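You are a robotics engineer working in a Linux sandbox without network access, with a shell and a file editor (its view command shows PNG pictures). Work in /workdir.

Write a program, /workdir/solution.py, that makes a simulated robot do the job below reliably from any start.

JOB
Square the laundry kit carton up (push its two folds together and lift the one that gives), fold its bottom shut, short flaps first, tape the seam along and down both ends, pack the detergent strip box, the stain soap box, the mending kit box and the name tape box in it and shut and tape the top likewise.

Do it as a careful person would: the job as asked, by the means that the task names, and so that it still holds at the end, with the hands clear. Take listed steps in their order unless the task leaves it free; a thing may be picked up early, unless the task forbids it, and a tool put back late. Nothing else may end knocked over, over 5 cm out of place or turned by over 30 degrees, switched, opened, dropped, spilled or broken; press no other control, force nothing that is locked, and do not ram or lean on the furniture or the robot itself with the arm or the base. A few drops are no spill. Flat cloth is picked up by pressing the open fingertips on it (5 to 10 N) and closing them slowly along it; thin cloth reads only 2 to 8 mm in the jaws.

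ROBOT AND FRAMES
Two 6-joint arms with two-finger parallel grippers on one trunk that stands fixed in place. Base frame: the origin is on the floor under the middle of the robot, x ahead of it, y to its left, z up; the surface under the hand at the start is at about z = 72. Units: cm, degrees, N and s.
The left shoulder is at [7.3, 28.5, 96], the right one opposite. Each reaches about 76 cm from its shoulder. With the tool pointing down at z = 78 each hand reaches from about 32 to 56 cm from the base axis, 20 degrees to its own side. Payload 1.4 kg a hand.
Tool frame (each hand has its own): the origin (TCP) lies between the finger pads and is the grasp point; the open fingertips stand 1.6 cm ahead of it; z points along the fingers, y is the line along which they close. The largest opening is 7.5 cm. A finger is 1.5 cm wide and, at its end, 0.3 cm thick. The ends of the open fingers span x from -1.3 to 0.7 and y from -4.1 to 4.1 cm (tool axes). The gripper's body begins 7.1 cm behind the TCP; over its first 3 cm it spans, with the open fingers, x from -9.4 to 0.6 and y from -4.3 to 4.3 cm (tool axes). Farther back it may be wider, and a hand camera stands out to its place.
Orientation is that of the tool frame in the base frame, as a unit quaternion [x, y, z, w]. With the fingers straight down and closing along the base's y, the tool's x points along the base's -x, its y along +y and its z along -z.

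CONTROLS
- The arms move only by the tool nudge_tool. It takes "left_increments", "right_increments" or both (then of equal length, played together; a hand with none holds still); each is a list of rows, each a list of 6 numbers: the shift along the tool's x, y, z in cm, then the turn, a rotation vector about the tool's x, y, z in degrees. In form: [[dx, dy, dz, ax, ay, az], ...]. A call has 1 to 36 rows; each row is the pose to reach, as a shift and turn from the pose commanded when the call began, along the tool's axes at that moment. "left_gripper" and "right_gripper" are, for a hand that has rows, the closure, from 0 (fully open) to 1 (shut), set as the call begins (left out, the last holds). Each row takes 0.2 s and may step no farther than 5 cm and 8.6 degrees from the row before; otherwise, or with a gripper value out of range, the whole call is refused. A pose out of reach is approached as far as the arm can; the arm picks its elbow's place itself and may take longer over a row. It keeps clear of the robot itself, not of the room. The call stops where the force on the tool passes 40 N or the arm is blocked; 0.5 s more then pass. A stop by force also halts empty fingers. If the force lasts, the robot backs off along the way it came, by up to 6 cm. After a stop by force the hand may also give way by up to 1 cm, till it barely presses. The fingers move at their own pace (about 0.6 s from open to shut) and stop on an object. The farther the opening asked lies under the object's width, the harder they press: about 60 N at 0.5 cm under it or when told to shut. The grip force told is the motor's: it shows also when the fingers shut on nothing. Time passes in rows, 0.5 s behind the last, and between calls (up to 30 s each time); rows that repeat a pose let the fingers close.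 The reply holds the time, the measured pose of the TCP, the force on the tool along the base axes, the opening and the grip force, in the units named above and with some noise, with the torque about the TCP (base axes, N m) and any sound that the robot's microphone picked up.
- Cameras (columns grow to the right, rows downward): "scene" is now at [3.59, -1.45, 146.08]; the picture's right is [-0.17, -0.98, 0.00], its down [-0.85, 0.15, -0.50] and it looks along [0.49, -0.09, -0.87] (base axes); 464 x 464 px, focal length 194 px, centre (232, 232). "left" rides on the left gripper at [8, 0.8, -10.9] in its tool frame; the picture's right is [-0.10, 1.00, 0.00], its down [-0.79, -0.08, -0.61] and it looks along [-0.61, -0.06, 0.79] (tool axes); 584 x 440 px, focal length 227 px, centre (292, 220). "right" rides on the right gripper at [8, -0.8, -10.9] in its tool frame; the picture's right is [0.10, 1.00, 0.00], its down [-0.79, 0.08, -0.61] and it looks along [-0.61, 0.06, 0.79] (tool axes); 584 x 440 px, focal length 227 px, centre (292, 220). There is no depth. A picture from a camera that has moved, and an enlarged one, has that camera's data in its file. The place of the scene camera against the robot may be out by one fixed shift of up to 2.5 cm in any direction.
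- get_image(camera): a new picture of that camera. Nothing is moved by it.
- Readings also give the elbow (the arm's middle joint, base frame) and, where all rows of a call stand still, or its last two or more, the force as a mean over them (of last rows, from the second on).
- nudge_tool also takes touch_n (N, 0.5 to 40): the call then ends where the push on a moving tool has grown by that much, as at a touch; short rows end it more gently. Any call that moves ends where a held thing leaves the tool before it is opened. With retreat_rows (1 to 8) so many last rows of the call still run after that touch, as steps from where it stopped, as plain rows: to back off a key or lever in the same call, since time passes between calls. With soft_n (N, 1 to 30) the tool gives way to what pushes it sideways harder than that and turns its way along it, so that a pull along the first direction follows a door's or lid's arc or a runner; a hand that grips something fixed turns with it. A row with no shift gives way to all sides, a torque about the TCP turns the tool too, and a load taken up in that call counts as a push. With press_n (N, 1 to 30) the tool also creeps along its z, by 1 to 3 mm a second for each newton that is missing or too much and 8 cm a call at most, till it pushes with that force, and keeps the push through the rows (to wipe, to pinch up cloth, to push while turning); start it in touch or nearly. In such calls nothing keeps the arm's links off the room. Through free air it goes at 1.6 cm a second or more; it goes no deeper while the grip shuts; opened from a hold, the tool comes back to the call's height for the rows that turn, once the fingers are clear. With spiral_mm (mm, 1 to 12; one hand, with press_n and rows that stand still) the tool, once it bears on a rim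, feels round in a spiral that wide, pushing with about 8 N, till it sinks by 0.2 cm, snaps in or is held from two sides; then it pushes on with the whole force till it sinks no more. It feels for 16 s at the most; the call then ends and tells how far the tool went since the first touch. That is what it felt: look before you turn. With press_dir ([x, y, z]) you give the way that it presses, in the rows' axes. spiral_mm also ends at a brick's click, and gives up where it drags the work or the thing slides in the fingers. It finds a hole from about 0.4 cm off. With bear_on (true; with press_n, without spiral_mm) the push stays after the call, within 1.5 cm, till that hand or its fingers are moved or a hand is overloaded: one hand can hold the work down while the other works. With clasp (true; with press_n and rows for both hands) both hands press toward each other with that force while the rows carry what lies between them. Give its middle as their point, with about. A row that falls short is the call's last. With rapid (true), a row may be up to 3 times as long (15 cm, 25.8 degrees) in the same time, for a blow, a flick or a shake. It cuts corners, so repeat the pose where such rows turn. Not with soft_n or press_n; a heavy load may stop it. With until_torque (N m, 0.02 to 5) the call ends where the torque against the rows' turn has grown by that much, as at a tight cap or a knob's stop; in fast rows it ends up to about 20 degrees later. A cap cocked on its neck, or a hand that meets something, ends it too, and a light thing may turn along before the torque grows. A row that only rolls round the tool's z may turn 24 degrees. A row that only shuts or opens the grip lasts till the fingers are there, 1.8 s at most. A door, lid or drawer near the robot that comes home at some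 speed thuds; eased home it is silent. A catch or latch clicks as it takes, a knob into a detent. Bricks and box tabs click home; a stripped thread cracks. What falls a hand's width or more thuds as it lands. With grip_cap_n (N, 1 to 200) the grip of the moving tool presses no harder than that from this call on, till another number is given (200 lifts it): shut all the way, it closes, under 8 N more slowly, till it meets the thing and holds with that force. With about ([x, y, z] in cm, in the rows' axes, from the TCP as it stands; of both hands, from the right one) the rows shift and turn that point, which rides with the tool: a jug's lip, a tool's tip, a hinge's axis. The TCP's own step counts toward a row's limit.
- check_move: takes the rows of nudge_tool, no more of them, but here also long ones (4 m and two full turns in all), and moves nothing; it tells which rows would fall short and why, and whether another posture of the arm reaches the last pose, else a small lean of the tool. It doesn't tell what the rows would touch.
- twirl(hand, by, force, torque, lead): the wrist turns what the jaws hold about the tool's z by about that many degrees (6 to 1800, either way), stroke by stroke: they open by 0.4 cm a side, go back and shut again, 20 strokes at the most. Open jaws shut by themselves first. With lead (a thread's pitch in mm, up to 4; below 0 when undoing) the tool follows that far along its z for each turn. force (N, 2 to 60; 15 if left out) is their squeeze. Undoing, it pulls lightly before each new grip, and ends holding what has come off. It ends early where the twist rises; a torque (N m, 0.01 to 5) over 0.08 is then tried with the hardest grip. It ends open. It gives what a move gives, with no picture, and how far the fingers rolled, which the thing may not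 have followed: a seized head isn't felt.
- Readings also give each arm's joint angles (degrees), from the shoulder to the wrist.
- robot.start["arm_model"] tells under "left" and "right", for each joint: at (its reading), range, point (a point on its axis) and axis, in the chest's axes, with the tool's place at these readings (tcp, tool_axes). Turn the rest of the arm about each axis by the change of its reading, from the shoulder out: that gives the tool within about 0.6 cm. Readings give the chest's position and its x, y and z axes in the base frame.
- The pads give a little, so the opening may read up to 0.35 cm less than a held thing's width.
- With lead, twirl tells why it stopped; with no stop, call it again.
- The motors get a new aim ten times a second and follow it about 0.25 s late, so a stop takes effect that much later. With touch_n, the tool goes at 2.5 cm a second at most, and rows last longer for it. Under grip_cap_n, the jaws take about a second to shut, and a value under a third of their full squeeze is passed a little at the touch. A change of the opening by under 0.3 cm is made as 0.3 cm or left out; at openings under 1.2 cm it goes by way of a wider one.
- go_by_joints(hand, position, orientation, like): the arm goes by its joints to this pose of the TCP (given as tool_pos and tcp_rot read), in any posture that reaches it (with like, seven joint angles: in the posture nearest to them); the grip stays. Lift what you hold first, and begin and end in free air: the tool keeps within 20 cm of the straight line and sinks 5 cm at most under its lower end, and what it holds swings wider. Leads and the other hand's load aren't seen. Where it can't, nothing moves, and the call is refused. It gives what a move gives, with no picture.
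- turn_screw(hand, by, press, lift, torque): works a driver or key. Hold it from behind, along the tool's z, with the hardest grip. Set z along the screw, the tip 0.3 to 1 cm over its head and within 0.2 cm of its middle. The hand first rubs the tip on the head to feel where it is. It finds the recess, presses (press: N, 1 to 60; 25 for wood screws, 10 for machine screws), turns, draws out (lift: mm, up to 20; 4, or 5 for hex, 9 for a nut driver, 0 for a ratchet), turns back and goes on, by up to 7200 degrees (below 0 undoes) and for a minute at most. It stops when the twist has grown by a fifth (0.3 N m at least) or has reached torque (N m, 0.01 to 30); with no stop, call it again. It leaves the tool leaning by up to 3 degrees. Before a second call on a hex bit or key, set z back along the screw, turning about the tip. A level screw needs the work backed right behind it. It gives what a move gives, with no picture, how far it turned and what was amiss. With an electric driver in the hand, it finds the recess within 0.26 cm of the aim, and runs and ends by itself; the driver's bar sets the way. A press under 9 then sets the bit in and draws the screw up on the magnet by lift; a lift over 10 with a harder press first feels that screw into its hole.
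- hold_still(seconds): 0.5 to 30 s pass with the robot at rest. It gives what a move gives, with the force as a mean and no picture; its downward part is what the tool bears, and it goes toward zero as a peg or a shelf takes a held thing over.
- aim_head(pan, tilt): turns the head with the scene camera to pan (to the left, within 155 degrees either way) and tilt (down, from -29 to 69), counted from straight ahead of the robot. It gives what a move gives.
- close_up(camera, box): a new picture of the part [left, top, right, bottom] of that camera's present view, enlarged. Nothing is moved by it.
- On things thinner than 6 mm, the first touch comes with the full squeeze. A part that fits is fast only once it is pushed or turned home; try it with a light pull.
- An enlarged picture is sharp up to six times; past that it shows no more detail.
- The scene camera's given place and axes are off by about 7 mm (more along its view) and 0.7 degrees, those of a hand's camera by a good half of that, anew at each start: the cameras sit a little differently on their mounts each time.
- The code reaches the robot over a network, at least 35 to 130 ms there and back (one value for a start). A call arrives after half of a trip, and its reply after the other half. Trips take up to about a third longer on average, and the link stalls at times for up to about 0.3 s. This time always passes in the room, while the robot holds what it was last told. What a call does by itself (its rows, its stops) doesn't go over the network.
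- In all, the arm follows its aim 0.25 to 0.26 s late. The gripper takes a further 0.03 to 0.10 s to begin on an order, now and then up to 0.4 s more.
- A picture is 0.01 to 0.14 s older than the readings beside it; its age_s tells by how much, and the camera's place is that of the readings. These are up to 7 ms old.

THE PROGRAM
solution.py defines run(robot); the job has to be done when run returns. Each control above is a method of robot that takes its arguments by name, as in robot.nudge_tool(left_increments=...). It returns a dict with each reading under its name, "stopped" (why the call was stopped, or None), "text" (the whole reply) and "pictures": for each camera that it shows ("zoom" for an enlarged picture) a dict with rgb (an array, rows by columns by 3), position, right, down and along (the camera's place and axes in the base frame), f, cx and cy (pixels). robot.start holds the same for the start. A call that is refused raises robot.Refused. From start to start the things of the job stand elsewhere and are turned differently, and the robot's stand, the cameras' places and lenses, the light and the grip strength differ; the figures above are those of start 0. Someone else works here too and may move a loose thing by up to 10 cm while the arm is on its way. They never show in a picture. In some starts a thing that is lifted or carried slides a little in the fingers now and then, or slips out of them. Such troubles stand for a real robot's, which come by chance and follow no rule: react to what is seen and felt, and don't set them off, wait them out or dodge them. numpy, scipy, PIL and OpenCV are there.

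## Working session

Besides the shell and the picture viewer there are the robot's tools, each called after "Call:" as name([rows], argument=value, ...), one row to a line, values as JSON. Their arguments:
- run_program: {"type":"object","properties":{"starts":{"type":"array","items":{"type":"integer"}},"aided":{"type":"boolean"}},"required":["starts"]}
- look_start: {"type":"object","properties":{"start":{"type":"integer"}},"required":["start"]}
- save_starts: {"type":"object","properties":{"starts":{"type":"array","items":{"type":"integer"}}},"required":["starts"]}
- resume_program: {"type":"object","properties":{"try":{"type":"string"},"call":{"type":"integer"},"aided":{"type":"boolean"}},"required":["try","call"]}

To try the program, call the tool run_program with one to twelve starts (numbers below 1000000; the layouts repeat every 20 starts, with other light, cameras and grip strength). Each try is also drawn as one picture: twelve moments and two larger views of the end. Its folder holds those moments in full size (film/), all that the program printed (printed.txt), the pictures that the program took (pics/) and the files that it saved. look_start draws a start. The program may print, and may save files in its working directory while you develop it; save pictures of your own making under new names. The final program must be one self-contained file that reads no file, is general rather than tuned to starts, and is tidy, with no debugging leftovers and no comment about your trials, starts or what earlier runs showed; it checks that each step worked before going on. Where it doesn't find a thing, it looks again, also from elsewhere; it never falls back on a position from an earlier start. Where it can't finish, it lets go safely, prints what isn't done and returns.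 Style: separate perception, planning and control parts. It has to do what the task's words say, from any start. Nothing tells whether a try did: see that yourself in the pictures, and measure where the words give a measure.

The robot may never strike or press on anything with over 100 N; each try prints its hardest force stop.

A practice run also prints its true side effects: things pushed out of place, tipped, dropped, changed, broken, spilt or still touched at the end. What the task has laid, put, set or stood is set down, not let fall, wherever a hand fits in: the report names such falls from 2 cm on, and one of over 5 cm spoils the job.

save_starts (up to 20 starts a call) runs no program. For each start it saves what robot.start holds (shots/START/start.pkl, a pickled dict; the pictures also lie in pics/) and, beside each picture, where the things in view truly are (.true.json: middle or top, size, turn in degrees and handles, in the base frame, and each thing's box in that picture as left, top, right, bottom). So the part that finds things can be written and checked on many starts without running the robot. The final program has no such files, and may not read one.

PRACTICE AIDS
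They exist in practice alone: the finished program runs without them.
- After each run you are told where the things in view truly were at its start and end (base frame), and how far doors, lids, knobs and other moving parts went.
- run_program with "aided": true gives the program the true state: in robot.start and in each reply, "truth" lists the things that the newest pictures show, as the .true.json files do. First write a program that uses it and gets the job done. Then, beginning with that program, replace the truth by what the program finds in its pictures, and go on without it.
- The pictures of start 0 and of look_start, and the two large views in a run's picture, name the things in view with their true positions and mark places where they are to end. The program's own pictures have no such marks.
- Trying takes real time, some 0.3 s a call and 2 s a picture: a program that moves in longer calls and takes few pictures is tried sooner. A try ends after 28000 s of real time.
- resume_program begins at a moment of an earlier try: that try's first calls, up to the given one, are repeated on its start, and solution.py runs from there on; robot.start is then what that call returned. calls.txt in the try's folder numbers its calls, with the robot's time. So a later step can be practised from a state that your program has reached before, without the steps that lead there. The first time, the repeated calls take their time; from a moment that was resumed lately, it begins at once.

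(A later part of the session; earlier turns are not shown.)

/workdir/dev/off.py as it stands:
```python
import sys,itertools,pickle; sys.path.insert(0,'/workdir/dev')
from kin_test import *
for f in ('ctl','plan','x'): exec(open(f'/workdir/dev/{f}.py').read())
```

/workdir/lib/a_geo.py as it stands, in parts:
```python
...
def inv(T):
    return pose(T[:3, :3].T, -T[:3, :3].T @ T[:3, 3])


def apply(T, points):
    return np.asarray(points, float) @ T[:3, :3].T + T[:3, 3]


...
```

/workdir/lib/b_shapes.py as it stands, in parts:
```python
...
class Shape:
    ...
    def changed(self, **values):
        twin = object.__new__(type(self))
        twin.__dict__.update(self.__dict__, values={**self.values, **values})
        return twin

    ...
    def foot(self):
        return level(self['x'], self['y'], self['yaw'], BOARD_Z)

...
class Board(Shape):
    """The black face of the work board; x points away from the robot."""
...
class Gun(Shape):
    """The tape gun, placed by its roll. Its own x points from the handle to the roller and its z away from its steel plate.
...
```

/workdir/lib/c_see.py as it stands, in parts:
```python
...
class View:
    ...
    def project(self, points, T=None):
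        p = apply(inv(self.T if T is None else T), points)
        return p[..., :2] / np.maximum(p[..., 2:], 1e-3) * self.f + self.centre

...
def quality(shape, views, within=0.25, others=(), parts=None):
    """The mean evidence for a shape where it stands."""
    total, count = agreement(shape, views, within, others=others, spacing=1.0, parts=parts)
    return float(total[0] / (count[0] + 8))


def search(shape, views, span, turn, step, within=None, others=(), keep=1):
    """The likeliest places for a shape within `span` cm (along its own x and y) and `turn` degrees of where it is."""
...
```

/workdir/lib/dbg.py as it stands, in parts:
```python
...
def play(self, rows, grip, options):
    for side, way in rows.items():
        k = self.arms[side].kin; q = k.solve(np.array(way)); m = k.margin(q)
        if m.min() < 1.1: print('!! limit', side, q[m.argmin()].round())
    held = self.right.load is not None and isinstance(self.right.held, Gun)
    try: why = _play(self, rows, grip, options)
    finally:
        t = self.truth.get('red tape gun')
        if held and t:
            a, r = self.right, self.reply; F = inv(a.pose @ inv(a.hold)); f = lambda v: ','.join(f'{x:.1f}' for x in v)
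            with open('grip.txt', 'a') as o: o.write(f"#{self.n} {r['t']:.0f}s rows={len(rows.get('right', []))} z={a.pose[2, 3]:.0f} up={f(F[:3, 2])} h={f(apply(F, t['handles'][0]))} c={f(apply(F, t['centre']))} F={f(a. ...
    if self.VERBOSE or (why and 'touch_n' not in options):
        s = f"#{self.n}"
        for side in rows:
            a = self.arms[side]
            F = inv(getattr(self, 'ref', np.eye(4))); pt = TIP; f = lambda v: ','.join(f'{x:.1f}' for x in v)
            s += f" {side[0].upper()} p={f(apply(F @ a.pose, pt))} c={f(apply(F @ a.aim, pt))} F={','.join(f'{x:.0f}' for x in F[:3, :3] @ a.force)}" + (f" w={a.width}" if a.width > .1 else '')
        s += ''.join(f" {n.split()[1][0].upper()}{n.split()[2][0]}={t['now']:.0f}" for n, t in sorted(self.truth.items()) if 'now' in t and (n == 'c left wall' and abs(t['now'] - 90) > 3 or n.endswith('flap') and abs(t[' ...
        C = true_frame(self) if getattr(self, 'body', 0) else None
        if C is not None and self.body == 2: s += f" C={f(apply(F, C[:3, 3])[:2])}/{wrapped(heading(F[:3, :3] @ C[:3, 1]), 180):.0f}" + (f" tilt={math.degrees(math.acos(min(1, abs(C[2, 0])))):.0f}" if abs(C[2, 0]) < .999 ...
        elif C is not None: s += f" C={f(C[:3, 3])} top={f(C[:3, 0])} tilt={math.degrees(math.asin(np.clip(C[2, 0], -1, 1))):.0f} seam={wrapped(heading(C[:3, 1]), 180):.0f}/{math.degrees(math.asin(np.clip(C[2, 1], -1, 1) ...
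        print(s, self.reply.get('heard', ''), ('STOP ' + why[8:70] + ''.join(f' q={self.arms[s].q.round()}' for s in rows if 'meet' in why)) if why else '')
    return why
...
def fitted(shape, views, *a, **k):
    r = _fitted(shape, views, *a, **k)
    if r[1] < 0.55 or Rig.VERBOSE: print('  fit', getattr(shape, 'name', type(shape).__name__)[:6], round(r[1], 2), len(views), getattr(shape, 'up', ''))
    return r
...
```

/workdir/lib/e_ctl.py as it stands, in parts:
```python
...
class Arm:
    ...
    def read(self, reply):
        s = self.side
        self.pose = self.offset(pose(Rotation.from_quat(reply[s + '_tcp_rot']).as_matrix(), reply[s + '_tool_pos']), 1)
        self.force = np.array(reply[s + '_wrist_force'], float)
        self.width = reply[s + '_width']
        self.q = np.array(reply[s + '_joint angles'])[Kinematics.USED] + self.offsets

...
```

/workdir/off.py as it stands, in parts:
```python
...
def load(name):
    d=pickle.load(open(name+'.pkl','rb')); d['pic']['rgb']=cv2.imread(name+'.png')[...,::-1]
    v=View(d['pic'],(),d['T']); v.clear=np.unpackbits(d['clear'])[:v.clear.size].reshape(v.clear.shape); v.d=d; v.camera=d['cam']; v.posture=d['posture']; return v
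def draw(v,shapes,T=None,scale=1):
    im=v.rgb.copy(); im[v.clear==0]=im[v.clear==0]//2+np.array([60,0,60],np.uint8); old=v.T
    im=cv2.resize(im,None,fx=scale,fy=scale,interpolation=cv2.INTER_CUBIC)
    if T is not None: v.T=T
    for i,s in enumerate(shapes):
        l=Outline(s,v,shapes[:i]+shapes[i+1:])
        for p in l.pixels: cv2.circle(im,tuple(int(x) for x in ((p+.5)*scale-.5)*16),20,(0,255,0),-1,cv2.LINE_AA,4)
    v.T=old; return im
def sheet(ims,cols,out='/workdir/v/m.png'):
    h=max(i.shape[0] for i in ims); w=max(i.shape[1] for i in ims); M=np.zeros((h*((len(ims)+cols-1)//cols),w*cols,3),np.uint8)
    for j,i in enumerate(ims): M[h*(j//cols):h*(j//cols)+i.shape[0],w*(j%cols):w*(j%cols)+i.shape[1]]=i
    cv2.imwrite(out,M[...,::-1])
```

View /workdir/v/m1.png

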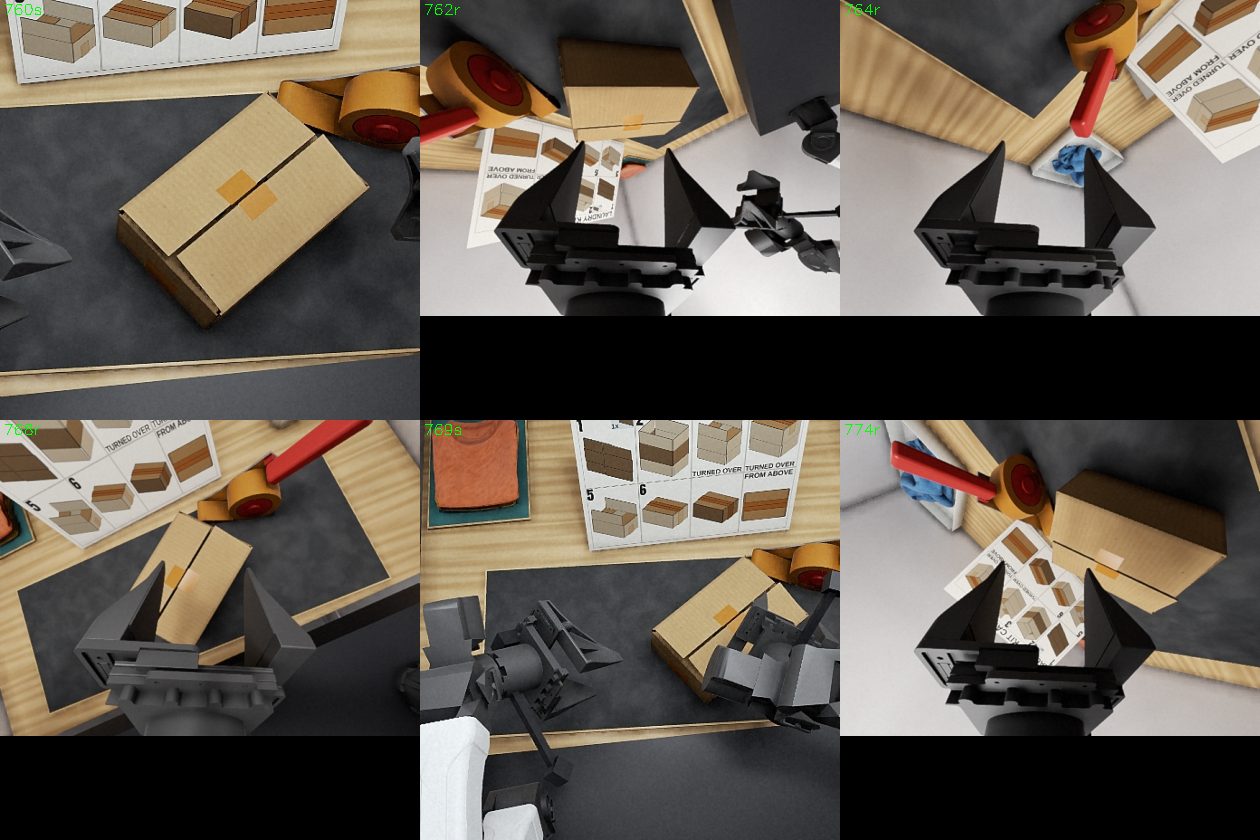

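View /workdir/v/m.png

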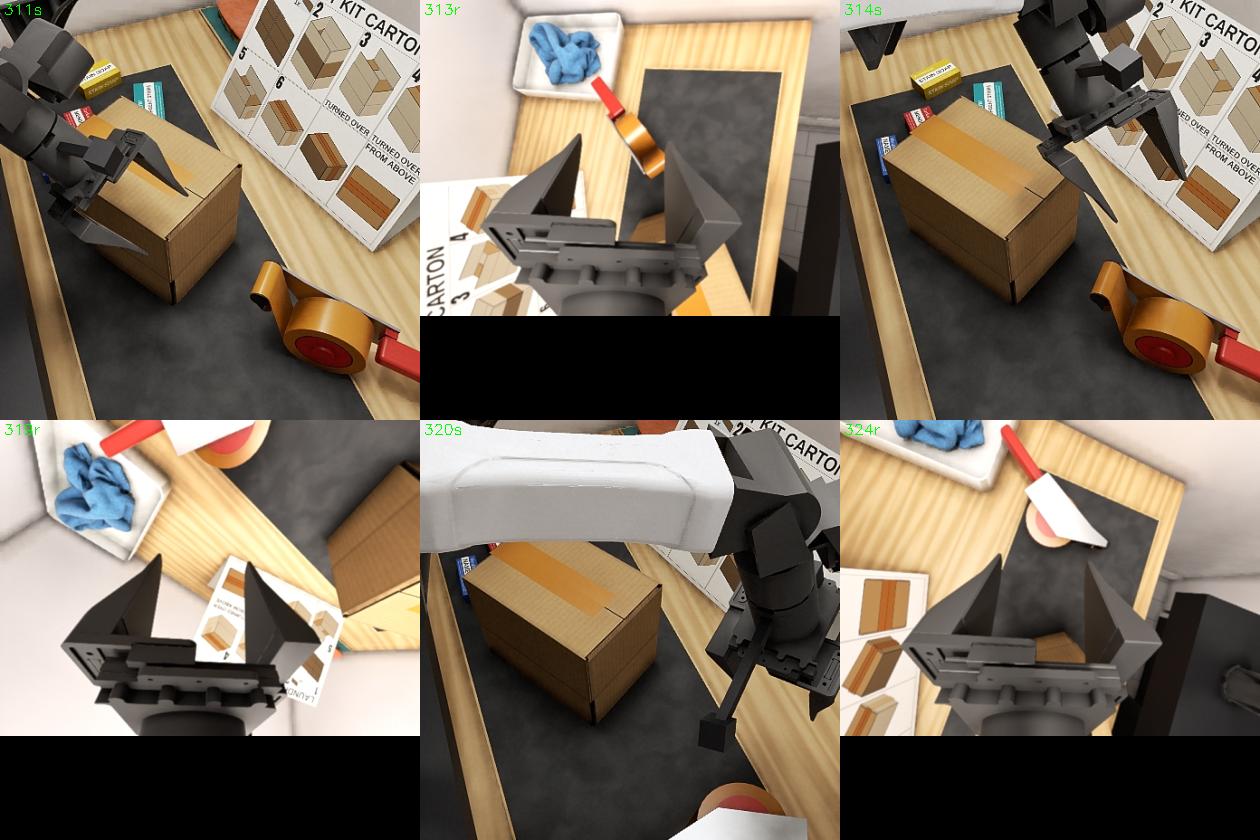

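```bash
cd /workdir; sed -n 1,215p lib/c_see.py; grep -n "def fitted" -A22 lib/c_see.py; cat off.py
```

```text
# ======================================================================================
# Perception: pictures, and models fitted to their edges
# ======================================================================================

def band(value, low, high, soft):
    return np.clip(np.minimum(value - low, high - value) / soft + 0.5, 0, 1)


def camera_pose(picture):
    return pose(squared(np.column_stack([picture['right'], picture['down'], picture['along']])), picture['position'])


def hidden(eye, points, T, half):
    """Which points lie behind one of some boxes, seen from the eye."""
    origin = (eye - T[:, :3, 3])[:, None] @ T[:, :3, :3]
    way = unit(points - eye) @ T[:, :3, :3] + 1e-9
    a, b = (0.03 - half[:, None] - origin) / way, (half[:, None] - 0.03 - origin) / way
    enter, leave = np.minimum(a, b).max(-1), np.maximum(a, b).min(-1)
    return ((enter < leave) & (enter > 0) & (enter < np.linalg.norm(points - eye, axis=-1) - 0.25)).any(0)


class View:
    """A picture with its camera; `robot` lists clusters of balls that may hide things."""
    TURNS = 16
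    DOUBT = np.array([0.2, 0.2, 0.2, 0.4, 0.4, 0.4])

    def __init__(self, picture, robot=(), T=None):
        self.rgb = np.ascontiguousarray(picture['rgb'], dtype=np.uint8)
        self.T = camera_pose(picture) if T is None else T
        self.f, self.centre = picture['f'], np.array([picture['cx'], picture['cy']]) - 0.5
        self.size = np.array(self.rgb.shape[1::-1])
        self.tone = cv2.GaussianBlur(np.log(self.rgb.astype(np.float32) + 40), (0, 0), 0.7)
        grid = np.stack(np.meshgrid(*(np.arange(1.5, n, 4) for n in self.size)), -1)
        covered = hidden(self.T[:3, 3], self.T[:3, 3] + 500 * self.rays(grid.reshape(-1, 2)), PLATFORM.T[None], PLATFORM.half[None])
        self.clear = cv2.resize((~covered).reshape(grid.shape[:2]).astype(np.uint8), self.rgb.shape[1::-1])
        for balls in robot:
            self.blot(balls)
        self.clear = cv2.erode(self.clear, np.ones((7, 7), np.uint8), borderValue=0)
        self.doubt = self.DOUBT
        self.coupling = None
        self.cache, self.maps = {}, {}

    def blot(self, balls):
        ring = np.array([[cos(a), sin(a), 0] for a in range(0, 360, 30)])
        p = apply(inv(self.T), balls[:, :3])
        ahead = p[:, 2] > 1.5
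        if ahead.any():
            p = (p[ahead, None] + ring * balls[ahead, 3, None, None] * 1.1).reshape(-1, 3)
            pixels = np.clip(p[:, :2] / p[:, 2:] * self.f + self.centre, -4000, 4000)
            cv2.fillConvexPoly(self.clear, cv2.convexHull(pixels.astype(np.int32)), 0)

    def project(self, points, T=None):
        p = apply(inv(self.T if T is None else T), points)
        return p[..., :2] / np.maximum(p[..., 2:], 1e-3) * self.f + self.centre

    def look_up(self, image, pixels, *layer):
        u = np.clip(np.rint(pixels), 0, self.size - 1).astype(int)
        return image[(*layer, u[..., 1], u[..., 0])]

    def rays(self, pixels):
        d = (np.asarray(pixels, float) - self.centre) / self.f
        return unit(np.concatenate([d, np.ones(d.shape[:-1] + (1,))], -1)) @ self.T[:3, :3].T

    def shows(self, points):
        """Which points are in the picture and not behind the robot."""
        return self.look_up(self.clear, self.project(points)) > 0

    def scale(self, point):
        """Pixels per cm at a point."""
        return self.f / max(np.linalg.norm(np.asarray(point) - self.T[:3, 3]), 5.0)

    def colour(self, names):
        """For each pixel, how well it has one of the named colours (0 to 1)."""
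        if 'hsv' not in self.cache:
            rgb = cv2.GaussianBlur(self.rgb.astype(np.float32), (0, 0), 0.8) + 1
            top = rgb.max(-1)
            grey = rgb[(rgb.min(-1) > 0.75 * top) & (top > 35) & (top < 245)]
            if len(grey) > 500:
                rgb /= np.median(grey / grey.mean(1, keepdims=True), 0)
            self.cache['hsv'] = cv2.split(cv2.cvtColor(rgb / 255, cv2.COLOR_RGB2HSV))
        hue, sat, val = self.cache['hsv']
        for name in names:
            if name not in self.cache:
                (h0, h1), sats, vals = PALETTE[name]
                self.cache[name] = (band((hue - h0 + 20) % 360 - 20, 0, h1 - h0, 5) if h1 > h0 else 1) * \
                    band(sat, *sats, 0.08) * band(val, *vals, 0.06)
        return np.max([self.cache[name] for name in names], 0)

    def evidence(self, colours, reach):
        """Maps (0 to 255), one for each way that an outline's outside can face, of an edge within `reach` pixels that has
        the colours on its inside; the last map is that of the colours."""
        key = (colours, reach)
        if key not in self.maps:
            if 'edges' not in self.cache:
                gx, gy = (cv2.Sobel(self.tone, cv2.CV_32F, i, 1 - i, scale=0.125) for i in (1, 0))
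                xx, yy, xy = (gx * gx).sum(-1), (gy * gy).sum(-1), (gx * gy).sum(-1)
                size = np.sqrt((xx - yy) ** 2 + 4 * xy * xy) + 1e-9
                self.cache['edges'] = np.clip((np.sqrt(size) - 0.012) / 0.05, 0, 1), (xx - yy) / size, 2 * xy / size
            strength, c2, s2 = self.cache['edges']
            inside, maps = self.colour(colours), []
            disc = cv2.getStructuringElement(cv2.MORPH_ELLIPSE, (2 * reach + 1,) * 2)
            for angle in np.arange(self.TURNS) * 360 / self.TURNS:
                fitting = np.clip((c2 * cos(2 * angle) + s2 * sin(2 * angle) - 0.6) / 0.25, 0, 1)
                behind = np.roll(inside, (round(3 * sin(angle)), round(3 * cos(angle))), (0, 1))
                edges = cv2.blur((strength * fitting * behind).astype(np.float32), (3, 3))
                maps.append(cv2.blur(cv2.dilate(np.minimum(1.5 * edges, 1), disc), (reach | 1,) * 2))
            self.maps = {**dict(list(self.maps.items())[-1:]), key: (255 * np.array(maps + [inside])).astype(np.uint8)}
        return self.maps[key]

    def edges(self, pixels, normals, reach):
        """How far along each normal the nearest clear edge lies, and how clear it is."""
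        steps = np.arange(-reach - 2, reach + 3, dtype=np.float32)
        across = pixels[:, None] + normals[:, None] * steps[:, None]
        profile = 0
        for side in (-2.5, -1.2, 0, 1.2, 2.5):
            grid = (across + side * normals[:, None, ::-1] * [1, -1]).astype(np.float32)
            profile = profile + cv2.remap(self.tone, grid, None, cv2.INTER_LINEAR, borderMode=cv2.BORDER_REPLICATE) / 5
        slope = np.linalg.norm(profile[:, 2:] - profile[:, :-2], axis=-1) / 2
        a, b, c = slope[:, :-2], slope[:, 1:-1], slope[:, 2:]
        clear = np.clip(b - 0.008, 0, None) / (b + 0.04) * ((b >= a) & (b > c))
        best = np.arange(len(pixels)), np.argmax(clear * np.exp(-(steps[2:-2] / reach) ** 2), 1)
        fine = (a[best] - c[best]) / (2 * np.minimum(a[best] + c[best] - 2 * b[best], -1e-6))
        return steps[2:-2][best[1]] + np.clip(fine, -0.5, 0.5), clear[best]


PALETTE = {'dark': ((0, 0), (-1, 0.3), (-1, 0.52)),
           'card': ((22, 48), (0.27, 0.8), (0.1, 2)),
           'amber': ((20, 44), (0.62, 2), (0.12, 2)),
           'red': ((340, 372), (0.22, 2), (0.15, 2)),
           'yellow': ((43.5, 66), (0.33, 2), (0.15, 2)),
           'teal': ((165, 198), (0.22, 2), (0.1, 2)),
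           'blue': ((208, 240), (0.28, 2), (0.12, 2))}

BOX_EDGES = [(axis, (axis + 1) % 3, (axis + 2) % 3, a, b) for axis in range(3) for a in (-1, 1) for b in (-1, 1)]


class Outline:
    """Points on the edges and faces of a shape that a view shows; they ride on the shape's parts."""

    def __init__(self, shape, view, others=(), spacing=1.0, whole=False):
        T, half = shape.parts()
        eye, step = view.T[:3, 3], shape.SPACING * spacing
        rings, edges, faces = shape.rings(), [], []
        for i in sorted(set(range(len(T))) - {ring[0] for ring in rings}):
            local, h = apply(inv(T[i]), eye), half[i]
            for k, m, n, a, b in BOX_EDGES:
                facing = int(a * local[m] > h[m]) + int(b * local[n] > h[n])
                if h[k] > 0.5 and (facing == 1 or (facing == 2 and min(h[m], h[n]) > 0.5)):
                    count = max(1, round(2 * h[k] / step))
                    rows = np.zeros((count, 10))
                    rows[:, 1 + k] = (np.arange(count) + 0.5) / count * 2 * (h[k] - 0.2) - (h[k] - 0.2)
                    rows[:, 0], rows[:, 1 + m], rows[:, 1 + n], rows[:, 4 + k] = i, a * h[m], b * h[n], 1
                    rows[:, 7 + m], rows[:, 7 + n] = a * h[m], b * h[n]
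                    edges.append(rows)
            k = int(np.argmin(h))
            grid = np.array([[a, b] for a in (-0.7, 0, 0.7) for b in (-0.7, 0, 0.7)])
            faces.append(np.column_stack([np.full(9, i), np.insert(grid, k, np.sign(local[k]), 1) * h]))
        for i, height, radius in rings:
            local, angles = apply(inv(T[i]), eye), np.linspace(0, 360, round(6.3 * radius / step), endpoint=False)
            rows = np.array([[i, radius * cos(a), radius * sin(a), height, -sin(a), cos(a), 0, cos(a), sin(a), 0] for a in angles])
            edges.append(rows[(local[2] / height > 1) | ((rows[:, 7:] @ local > radius) & (radius > half[i, 0]))])
        hiding = [np.concatenate(each) for each in zip((T, half), *(other.parts() for other in others))]

        def visible(rows):
            points = self.on(T, rows)
            return rows[~hidden(eye, points, *hiding) & (whole | view.shows(points))]

        self.edge, self.face = visible(np.vstack(edges)), visible(np.vstack(faces))
        self.points, self.inner = self.on(T, self.edge), self.on(T, self.face)
        turn = T[self.edge[:, 0].astype(int), :3, :3]
        self.along, self.out = ((turn @ self.edge[:, k:k + 3, None])[..., 0] for k in (4, 7))
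        self.pixels = view.project(self.points)
        self.normals = self.facing(view, self.points, self.along, unit(self.out))

    @staticmethod
    def on(T, rows):
        T = T[rows[:, 0].astype(int)]
        return (T[:, :3, :3] @ rows[:, 1:4, None])[..., 0] + T[:, :3, 3]

    @staticmethod
    def facing(view, points, along, out):
        pixels = view.project(points)
        normals = unit((view.project(points + 0.1 * along) - pixels + 1e-9)[..., ::-1] * [1, -1])
        return normals * np.where(((view.project(points + 0.1 * out) - pixels) * normals).sum(-1, keepdims=True) < 0, -1, 1)


def agreement(shape, views, within, shifts=np.zeros((1, 3)), others=(), spacing=1.5, parts=None):
    """For each shift of a shape, the evidence summed over its visible points, and their number."""
    total, count = np.zeros(len(shifts)), np.zeros(len(shifts))
    for view in views:
        line = Outline(shape, view, others, spacing, whole=True)
        reach = int(np.clip(2 ** round(math.log2(within * view.scale(shape.foot[:3, 3]))), 1, 16))
        maps = view.evidence(shape.COLOURS, reach)
        turn = np.rint(np.arctan2(line.normals[:, 1], line.normals[:, 0]) * View.TURNS / (2 * np.pi)).astype(int) % View.TURNS
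        layers, points = np.concatenate([turn, np.full(len(line.inner), View.TURNS)]), np.vstack([line.points, line.inner])
        if parts is not None:
            chosen = np.isin(np.concatenate([line.edge[:, 0], line.face[:, 0]]), parts)
            layers, points = layers[chosen], points[chosen]
        pixels = view.project(points + shifts[:, None])
        seen = view.look_up(view.clear, pixels)
        total += (view.look_up(maps, pixels, layers) * seen).sum(1) / 255
        count += seen.sum(1)
    return total, count


def quality(shape, views, within=0.25, others=(), parts=None):
    """The mean evidence for a shape where it stands."""
    total, count = agreement(shape, views, within, others=others, spacing=1.0, parts=parts)
    return float(total[0] / (count[0] + 8))


def search(shape, views, span, turn, step, within=None, others=(), keep=1):
    """The likeliest places for a shape within `span` cm (along its own x and y) and `turn` degrees of where it is."""
332:def fitted(shape, views, span, turn, others=(), **doubts):
333-    """A shape found within `span` cm and `turn` degrees of where it is expected, and the quality of the fit."""
334-    step = min(1.6, 1.6 * shape.SPACING)
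335-    shape = search(shape, views, span, turn, step, others=others)[0]
336-    shape = search(shape, views, step, min(turn, 8), step / 3, others=others)[0]
337-    given = [view.T for view in views]
338-    (shape,), _, errors = refine([shape], [dict(x=1, y=1, yaw=4, **doubts)], views, (6, 5, 4, 3, 2), others)
339-    for view, error in zip(views, errors):
340-        view.T = corrected(view.T, error)
341-    rating = quality(shape, views, others=others)
342-    for view, T in zip(views, given):
343-        view.T = T
344-    return shape, rating
import pickle,sys,glob,json,time,os
for f in ('a_','b_','c_','d_','e_','f_'): exec(open(glob.glob(f'/workdir/lib/{f}*.py')[0]).read())
np.set_printoptions(precision=2,suppress=True,linewidth=170)
_d=pickle.load(open('/workdir/shots/1/start.pkl','rb'))
K={s:Kinematics(_d['arm_model'][s],np.array(_d['chest position'])) for s in ('left','right')}
def load(name):
    d=pickle.load(open(name+'.pkl','rb')); d['pic']['rgb']=cv2.imread(name+'.png')[...,::-1]
    v=View(d['pic'],(),d['T']); v.clear=np.unpackbits(d['clear'])[:v.clear.size].reshape(v.clear.shape); v.d=d; v.camera=d['cam']; v.posture=d['posture']; return v
def draw(v,shapes,T=None,scale=1):
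    im=v.rgb.copy(); im[v.clear==0]=im[v.clear==0]//2+np.array([60,0,60],np.uint8); old=v.T
    im=cv2.resize(im,None,fx=scale,fy=scale,interpolation=cv2.INTER_CUBIC)
    if T is not None: v.T=T
    for i,s in enumerate(shapes):
        l=Outline(s,v,shapes[:i]+shapes[i+1:])
        for p in l.pixels: cv2.circle(im,tuple(int(x) for x in ((p+.5)*scale-.5)*16),20,(0,255,0),-1,cv2.LINE_AA,4)
    v.T=old; return im
def sheet(ims,cols,out='/workdir/v/m.png'):
    h=max(i.shape[0] for i in ims); w=max(i.shape[1] for i in ims); M=np.zeros((h*((len(ims)+cols-1)//cols),w*cols,3),np.uint8)
    for j,i in enumerate(ims): M[h*(j//cols):h*(j//cols)+i.shape[0],w*(j%cols):w*(j%cols)+i.shape[1]]=i
    cv2.imwrite(out,M[...,::-1])
```

```bash
cd /workdir; cat > t4.py <<'E'
exec(open('dry.py').read())
V=[load(f'runs/137_start31/v{n}') for n in ('319r','320s','322r','324r','326r','328r')]
g=Gun(46.5,-49,149,Gun.FLIPPED)
f,r=fitted(g,V,5,30); print(f.values,r,[round(quality(f,[v]),2) for v in V],[round(quality(f,[v],0.7),2) for v in V])
ims=[]
for v in (V[0],V[3],V[2],V[4]):
    im=draw(v,[f],scale=3); c=(v.project(f.foot[:3,3])*3).astype(int); c=np.clip(c,210,np.array(im.shape[1::-1])-210)
    ims.append(im[c[1]-210:c[1]+210,c[0]-210:c[0]+210])
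V=[load(f'runs/137_start39/v{n}') for n in ('760s','762r','764r','768r','774r')]
g=Gun(45,-25,69,(-0.76,-0.65,0))
f,r=fitted(g,V,8,40); print(f.values,r,[round(quality(f,[v]),2) for v in V])
for v in (V[1],V[3]):
    im=draw(v,[f],scale=2); c=(v.project(f.foot[:3,3]+8*Z)*2).astype(int); c=np.clip(c,210,np.array(im.shape[1::-1])-210)
    ims.append(im[c[1]-210:c[1]+210,c[0]-210:c[0]+210])
sheet(ims,3)
E
python3 t4.py
```

```text
{'x': np.float64(46.971425426144414), 'y': np.float64(-50.039261155531825), 'yaw': np.float64(150.85674752832458)} 0.3607285087385536 [0.5, 0.26, 0.26, 0.07, 0.42, 0.4] [0.58, 0.38, 0.3, 0.18, 0.58, 0.57]
{'x': np.float64(45.484389910648524), 'y': np.float64(-25.714081262308085), 'yaw': np.float64(67.52248025013266)} 0.7919722039993197 [0.65, 0.74, 0.67, 0.74, 0.65]
```

View /workdir/v/m.png

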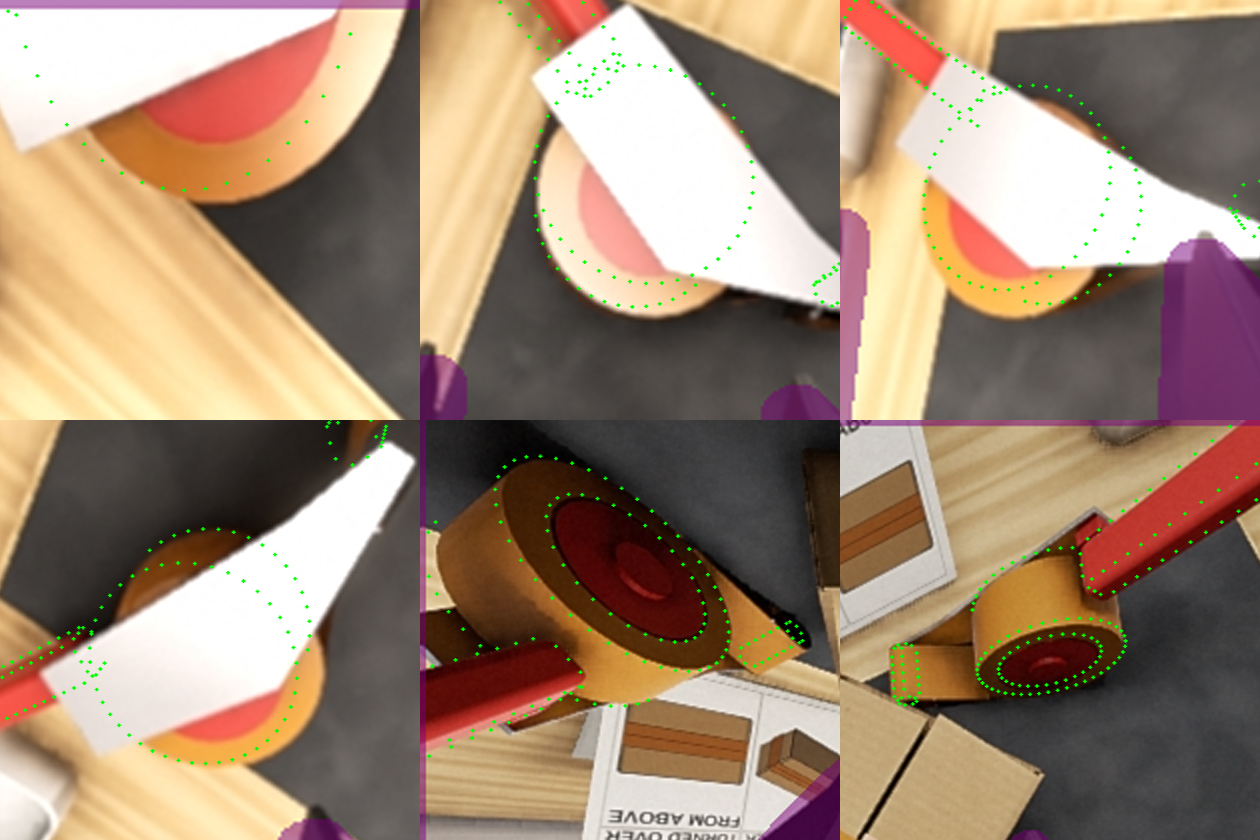

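```bash
cd /workdir; cat > t4.py <<'E'
exec(open('dry.py').read())
V=[load(f'runs/137_start31/v{n}') for n in ('322r','324r','326r','328r')]
t=V[0].d['truth']['red tape gun']; print(t)
h=np.array(t['handles'][0]); 
for up in (Gun.FLIPPED,):
    g=Gun(0,0,t['yaw'],up); p=h-apply(g.frame,Gun.HANDLE); g=g.changed(x=p[0],y=p[1]); print(g.values,p)
ims=[]
for v in V[:3]:
    xs,ys=np.meshgrid(np.arange(-20,14,1/20),np.arange(-10,8,1/20))
    pts=apply(g.frame,np.stack([xs,ys,0*xs],-1)); px=v.project(pts).astype(np.float32)
    im=cv2.remap(v.rgb,px,None,cv2.INTER_CUBIC)
    for x in range(-20,14,2): cv2.line(im,((x+20)*20,0),((x+20)*20,359),(0,0,255) if x%10==0 else (0,200,200),1)
    for y in range(-10,8,2): cv2.line(im,(0,(y+10)*20),(679,(y+10)*20),(0,0,255) if y==0 else (0,200,200),1)
    ims.append(im)
sheet(ims,2)
E
python3 t4.py
```

```text
{'name': 'red tape gun', 'centre': [48.9, -51.2, 76.8], 'size': [30.7, 12.5, 5.8], 'yaw': 149.0, 'tilt': 171, 'foot_top_z': [71.4, 82.2], 'handles': [[56.0, -57.4, 78.1]]}
{'x': np.float64(46.75308283109506), 'y': np.float64(-48.81064479303534), 'yaw': 149.0} [ 46.75 -48.81   2.6 ]
```

View /workdir/v/m.png

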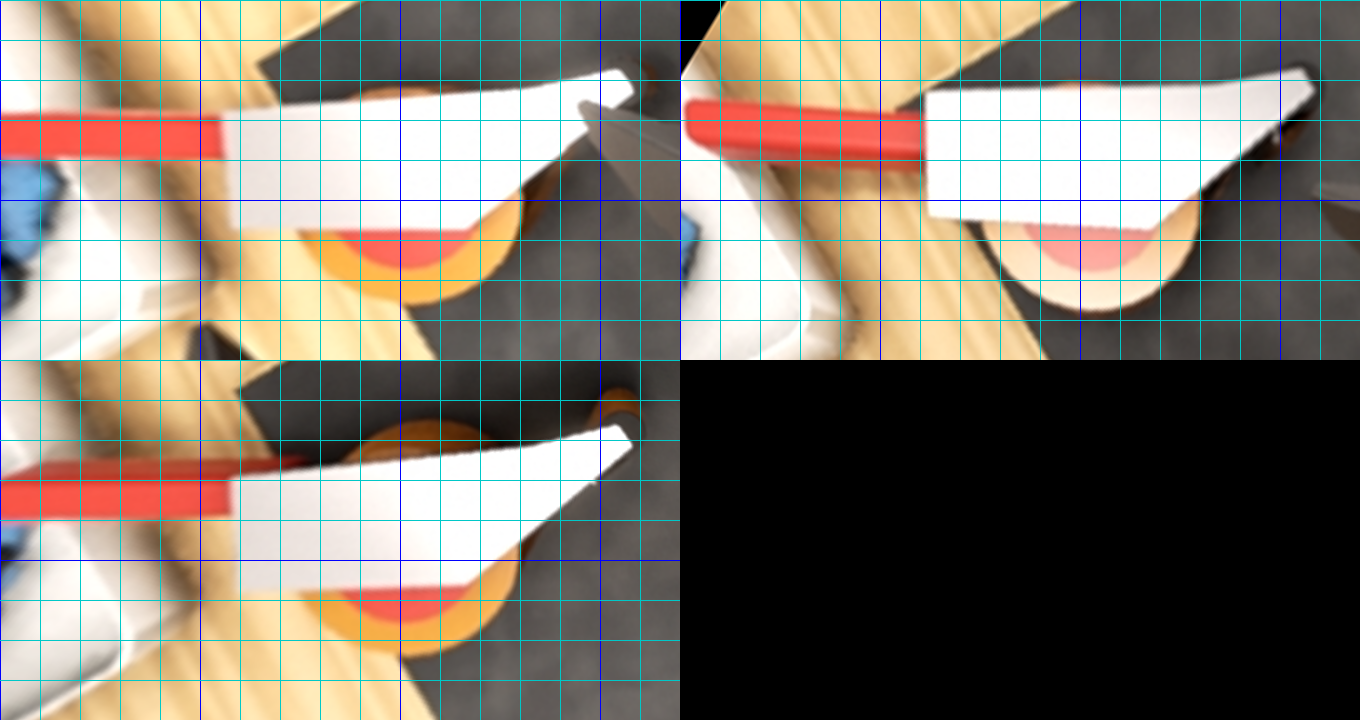

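```bash
cd /workdir; for d in runs/1[0-3][0-9]_*; do f=$d/log.txt; [ -f $f ] || continue; n=$(grep -c "^#.* begin" $f); [ $n -gt 0 ] || continue; echo "$(basename $d | sed 's/_start/:/') g$(grep -c 'gun has slipped' $f) p$(grep -c 'box has slipped' $f) m$(grep -c 'has been moved' $f) $(grep -c Stopped $f | sed 's/0/ok/;s/1/X/')"; done | tr '\n' ';' | fold -w 200
```

```text
103:21 g0 p0 m0 X;103:33 g0 p0 m0 X;105:21 g0 p0 m0 ok;105:22 g0 p0 m0 X;105:23 g0 p0 m0 X;105:25 g0 p0 m0 ok;105:26 g0 p0 m0 X;105:27 g1 p0 m0 X;108:23 g0 p0 m1 X;108:24 g0 p0 m1 ok;108:26 g0 p0 m0 o
k;108:28 g0 p0 m0 ok;108:31 g0 p0 m0 ok;108:32 g0 p0 m1 ok;108:33 g0 p0 m0 X;108:34 g0 p0 m0 ok;108:35 g0 p0 m0 X;108:37 g0 p0 m0 ok;108:38 g0 p0 m0 ok;113:22 g0 p0 m0 X;113:23 g0 p0 m0 ok;113:24 g0 p
0 m0 X;113:26 g0 p0 m0 X;113:28 g0 p0 m0 ok;113:31 g2 p0 m0 X;119:32 g0 p0 m0 ok;119:33 g0 p0 m0 X;119:34 g0 p0 m0 ok;119:35 g0 p0 m0 X;119:37 g1 p0 m0 ok;119:38 g0 p0 m0 X;120:21 g0 p0 m0 ok;120:22 g
0 p0 m0 ok;120:24 g0 p0 m0 ok;120:25 g1 p0 m0 X;120:26 g0 p0 m0 ok;120:27 g1 p1 m0 ok;120:33 g1 p0 m0 X;120:35 g0 p0 m1 ok;126:20 g0 p0 m0 X;126:29 g0 p0 m0 X;126:30 g0 p0 m0 X;126:36 g5 p0 m0 X;126:3
8 g1 p0 m0 X;126:39 g0 p1 m0 X;129:20 g0 p0 m0 X;129:29 g0 p0 m0 X;129:30 g0 p0 m0 X;130:20 g0 p0 m0 X;130:29 g0 p0 m0 X;130:30 g0 p0 m0 X;130:36 g0 p0 m0 X;130:39 g1 p0 m0 X;134:20 g0 p0 m0 X;134:29 
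g0 p0 m0 X;134:30 g0 p0 m0 X;134:36 g1 p1 m0 ok;137:20 g0 p0 m0 X;137:25 g1 p0 m0 ok;137:29 g0 p0 m0 ok;137:30 g0 p0 m1 X;137:31 g1 p0 m0 X;137:33 g1 p0 m1 X;137:38 g3 p0 m0 ok;137:39 g3 p1 m0 X;
```

```bash
cd /workdir; cat > t6.py <<'E'
exec(open('dry.py').read())
import re
for d in sorted(glob.glob('runs/1[1-9][0-9]_*')):
    if not os.path.exists(d+'/log.txt') or 'gun has slipped' not in open(d+'/log.txt').read(): continue
    if int(d[5:8])<int(sys.argv[1]): continue
    files=sorted(glob.glob(d+'/v*.pkl'),key=lambda f:int(re.search(r'v(\d+)',f).group(1))); num=lambda f:int(re.search(r'v(\d+)[lrs].pkl',f).group(1))
    G=[l for l in open(d+'/grip.txt')] if os.path.exists(d+'/grip.txt') else []
    ns=[int(l.split()[0][1:]) for l in G]
    for i,l in enumerate(G):
        z=float(re.search(r'z=(\d+)',l).group(1))
        if (i+1==len(G) or ns[i+1]-ns[i]>6) and (z>77 or 'left' in l):
            for f in files:
                if num(f)>ns[i]:
                    p=pickle.load(open(f,'rb')); t=p['truth'].get('red tape gun')
                    if t and num(f)<ns[i]+45:
                        B=Board(**p['board']).foot; c=apply(inv(B),t['centre']); h=apply(inv(B),t['handles'][0])
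                        print(d[5:],' '.join(l.split()[:5]),'->',num(f),c.round(),h.round(),t['yaw'],t.get('tilt')); break
E
python3 t6.py 119
```

```text
130_start39 #249 518s rows=6 z=80 up=0.0,-0.0,1.0 -> 261 [ 19. -25.   5.] [ 28. -22.   2.] -168.0 90
134_start36 #286 574s rows=6 z=80 up=-0.0,-0.0,1.0 -> 298 [ 15. -32.   6.] [ 22. -38.   6.] 139.0 90
137_start25 #728 1412s rows=36 z=83 up=-0.0,-0.1,1.0 -> 740 [ -0. -33.   3.] [ -7. -40.   3.] 37.0 0
137_start25 #751 1452s rows=6 z=78 up=-0.0,-0.0,1.0 -> 756 [ -1. -33.   3.] [ -8. -39.   3.] 34.0 0
137_start31 #297 647s rows=20 z=92 up=-0.6,-0.6,0.5 -> 313 [ 18. -25.   6.] [ 25. -32.   6.] 136.0 90
137_start33 #212 482s rows=6 z=81 up=0.1,-0.0,1.0 -> 224 [  0. -35.   3.] [ -8. -40.   3.] 18.0 0
137_start38 #222 472s rows=7 z=78 up=0.1,0.0,1.0 -> 248 [  1. -31.   3.] [ -4. -39.   3.] 47.0 0
137_start38 #271 570s rows=25 z=95 up=-0.8,-0.2,0.6 -> 282 [ 10. -45.   5.] [ 16. -52.   2.] 133.0 90
137_start38 #299 651s rows=3 z=79 up=0.0,-0.0,1.0 -> 311 [  1. -31.   3.] [ -3. -39.   3.] 51.0 0
137_start38 #347 723s rows=28 z=86 up=-0.2,-0.5,0.8 -> 359 [  4. -32.   3.] [  4. -41.   3.] 80.0 0
137_start39 #222 489s rows=29 z=85 up=-0.2,-0.2,1.0 -> 235 [  7. -34.   3.] [  7. -44.   3.] 77.0 0
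137_start39 #304 641s rows=19 z=87 up=-0.1,-0.6,0.8 -> 315 [  7. -35.   3.] [  5. -44.   3.] 63.0 0
137_start39 #752 1475s rows=6 z=80 up=-0.0,-0.0,1.0 -> 760 [ 10. -23.   9.] [  9. -28.  17.] 69.0 90
```

```bash
cd /workdir; cat ed.py; sed -n 215,240p lib/c_see.py; grep -n "ON_BELLY\|ON_BACK\|FLIPPED\|STANCES" lib/*.py | grep -v "^lib/[bj]_" ; grep -n "def farthest\|def crowding" -A7 lib/g_square.py
```

```text
def sub(p,a,b,n=1):
    p='/workdir/lib/'+p if '/' not in p else p
    import glob; p=glob.glob(p+'*')[0]
    s=open(p).read(); assert s.count(a)>=1,(p,a); open(p,'w').write(s.replace(a,b) if n==0 else s.replace(a,b,n))
def cut(p,a,b,new):
    import glob; p=glob.glob('/workdir/lib/'+p+'*')[0]
    s=open(p).read(); i=s.index(a); j=s.index(b,i) if b else len(s); open(p,'w').write(s[:i]+new+s[j:])
    """The likeliest places for a shape within `span` cm (along its own x and y) and `turn` degrees of where it is."""
    axes = [np.linspace(-s, s, 2 * math.ceil(s / step) + 1) for s in np.broadcast_to(span, 2)]
    shifts = np.stack([*np.meshgrid(*axes), np.zeros((len(axes[1]), len(axes[0])))], -1).reshape(-1, 3) @ shape.foot[:3, :3].T
    radius = np.linalg.norm(shape.bounds()[1][:2])
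    yaws = shape['yaw'] + np.linspace(-turn, turn, 2 * math.ceil(math.radians(turn) * radius / step / 1.5) + 1)
    merit = []
    for yaw in yaws:
        total, count = agreement(shape.changed(yaw=yaw), views, within or 0.7 * step, shifts, others, 2.0)
        merit.append(total - 0.35 * count)
    merit, found = np.array(merit), []
    for _ in range(keep):
        i, j = np.unravel_index(np.argmax(merit), merit.shape)
        found.append(shape.changed(x=shape['x'] + shifts[j, 0], y=shape['y'] + shifts[j, 1], yaw=yaws[i]))
        near = np.hypot(np.radians(yaws - yaws[i])[:, None] * radius / 1.5, np.linalg.norm(shifts - shifts[j], axis=1))
        merit[near < 2.5 * step] = -np.inf
    return found


def corrected(T, error):
    """A camera's pose after a shift and a turn, both along the base's axes."""
    return pose(spun(error[3:]) @ T[:3, :3], T[:3, 3] + error[:3])


def refine(shapes, doubts, views, reaches=(8, 6, 4, 3, 2), others=(), common=(), errors=None):
    """Fit shapes to the edges in the views, each camera giving way within its doubt.

lib/m_job.py:57:                    self.gun = Gun(*below[:2], thing['yaw'], Gun.ON_BACK)
59:    def farthest(self, thing):
60-        """How far a thing reaches beyond the board's middle line."""
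61-        return apply(inv(self.board.foot), thing.corners())[:, 0].max()
62-
63-    @staticmethod
64:    def crowding(thing, others):
65-        """By how much a flat thing is too near to some obstacles."""
66-        T, half = thing.bounds()
67-        outline = apply(T, list(itertools.product(*np.linspace(-half[:2], half[:2], 9).T, (0.5 - half[2],))))
68-        return max(0.0, *(1 - other.distance(np.column_stack([outline, np.zeros(len(outline))])) for other in others))
69-
70-    def slide_out(self, carton):
71-        """How far the flat carton is slid away from the robot before it is opened."""
```

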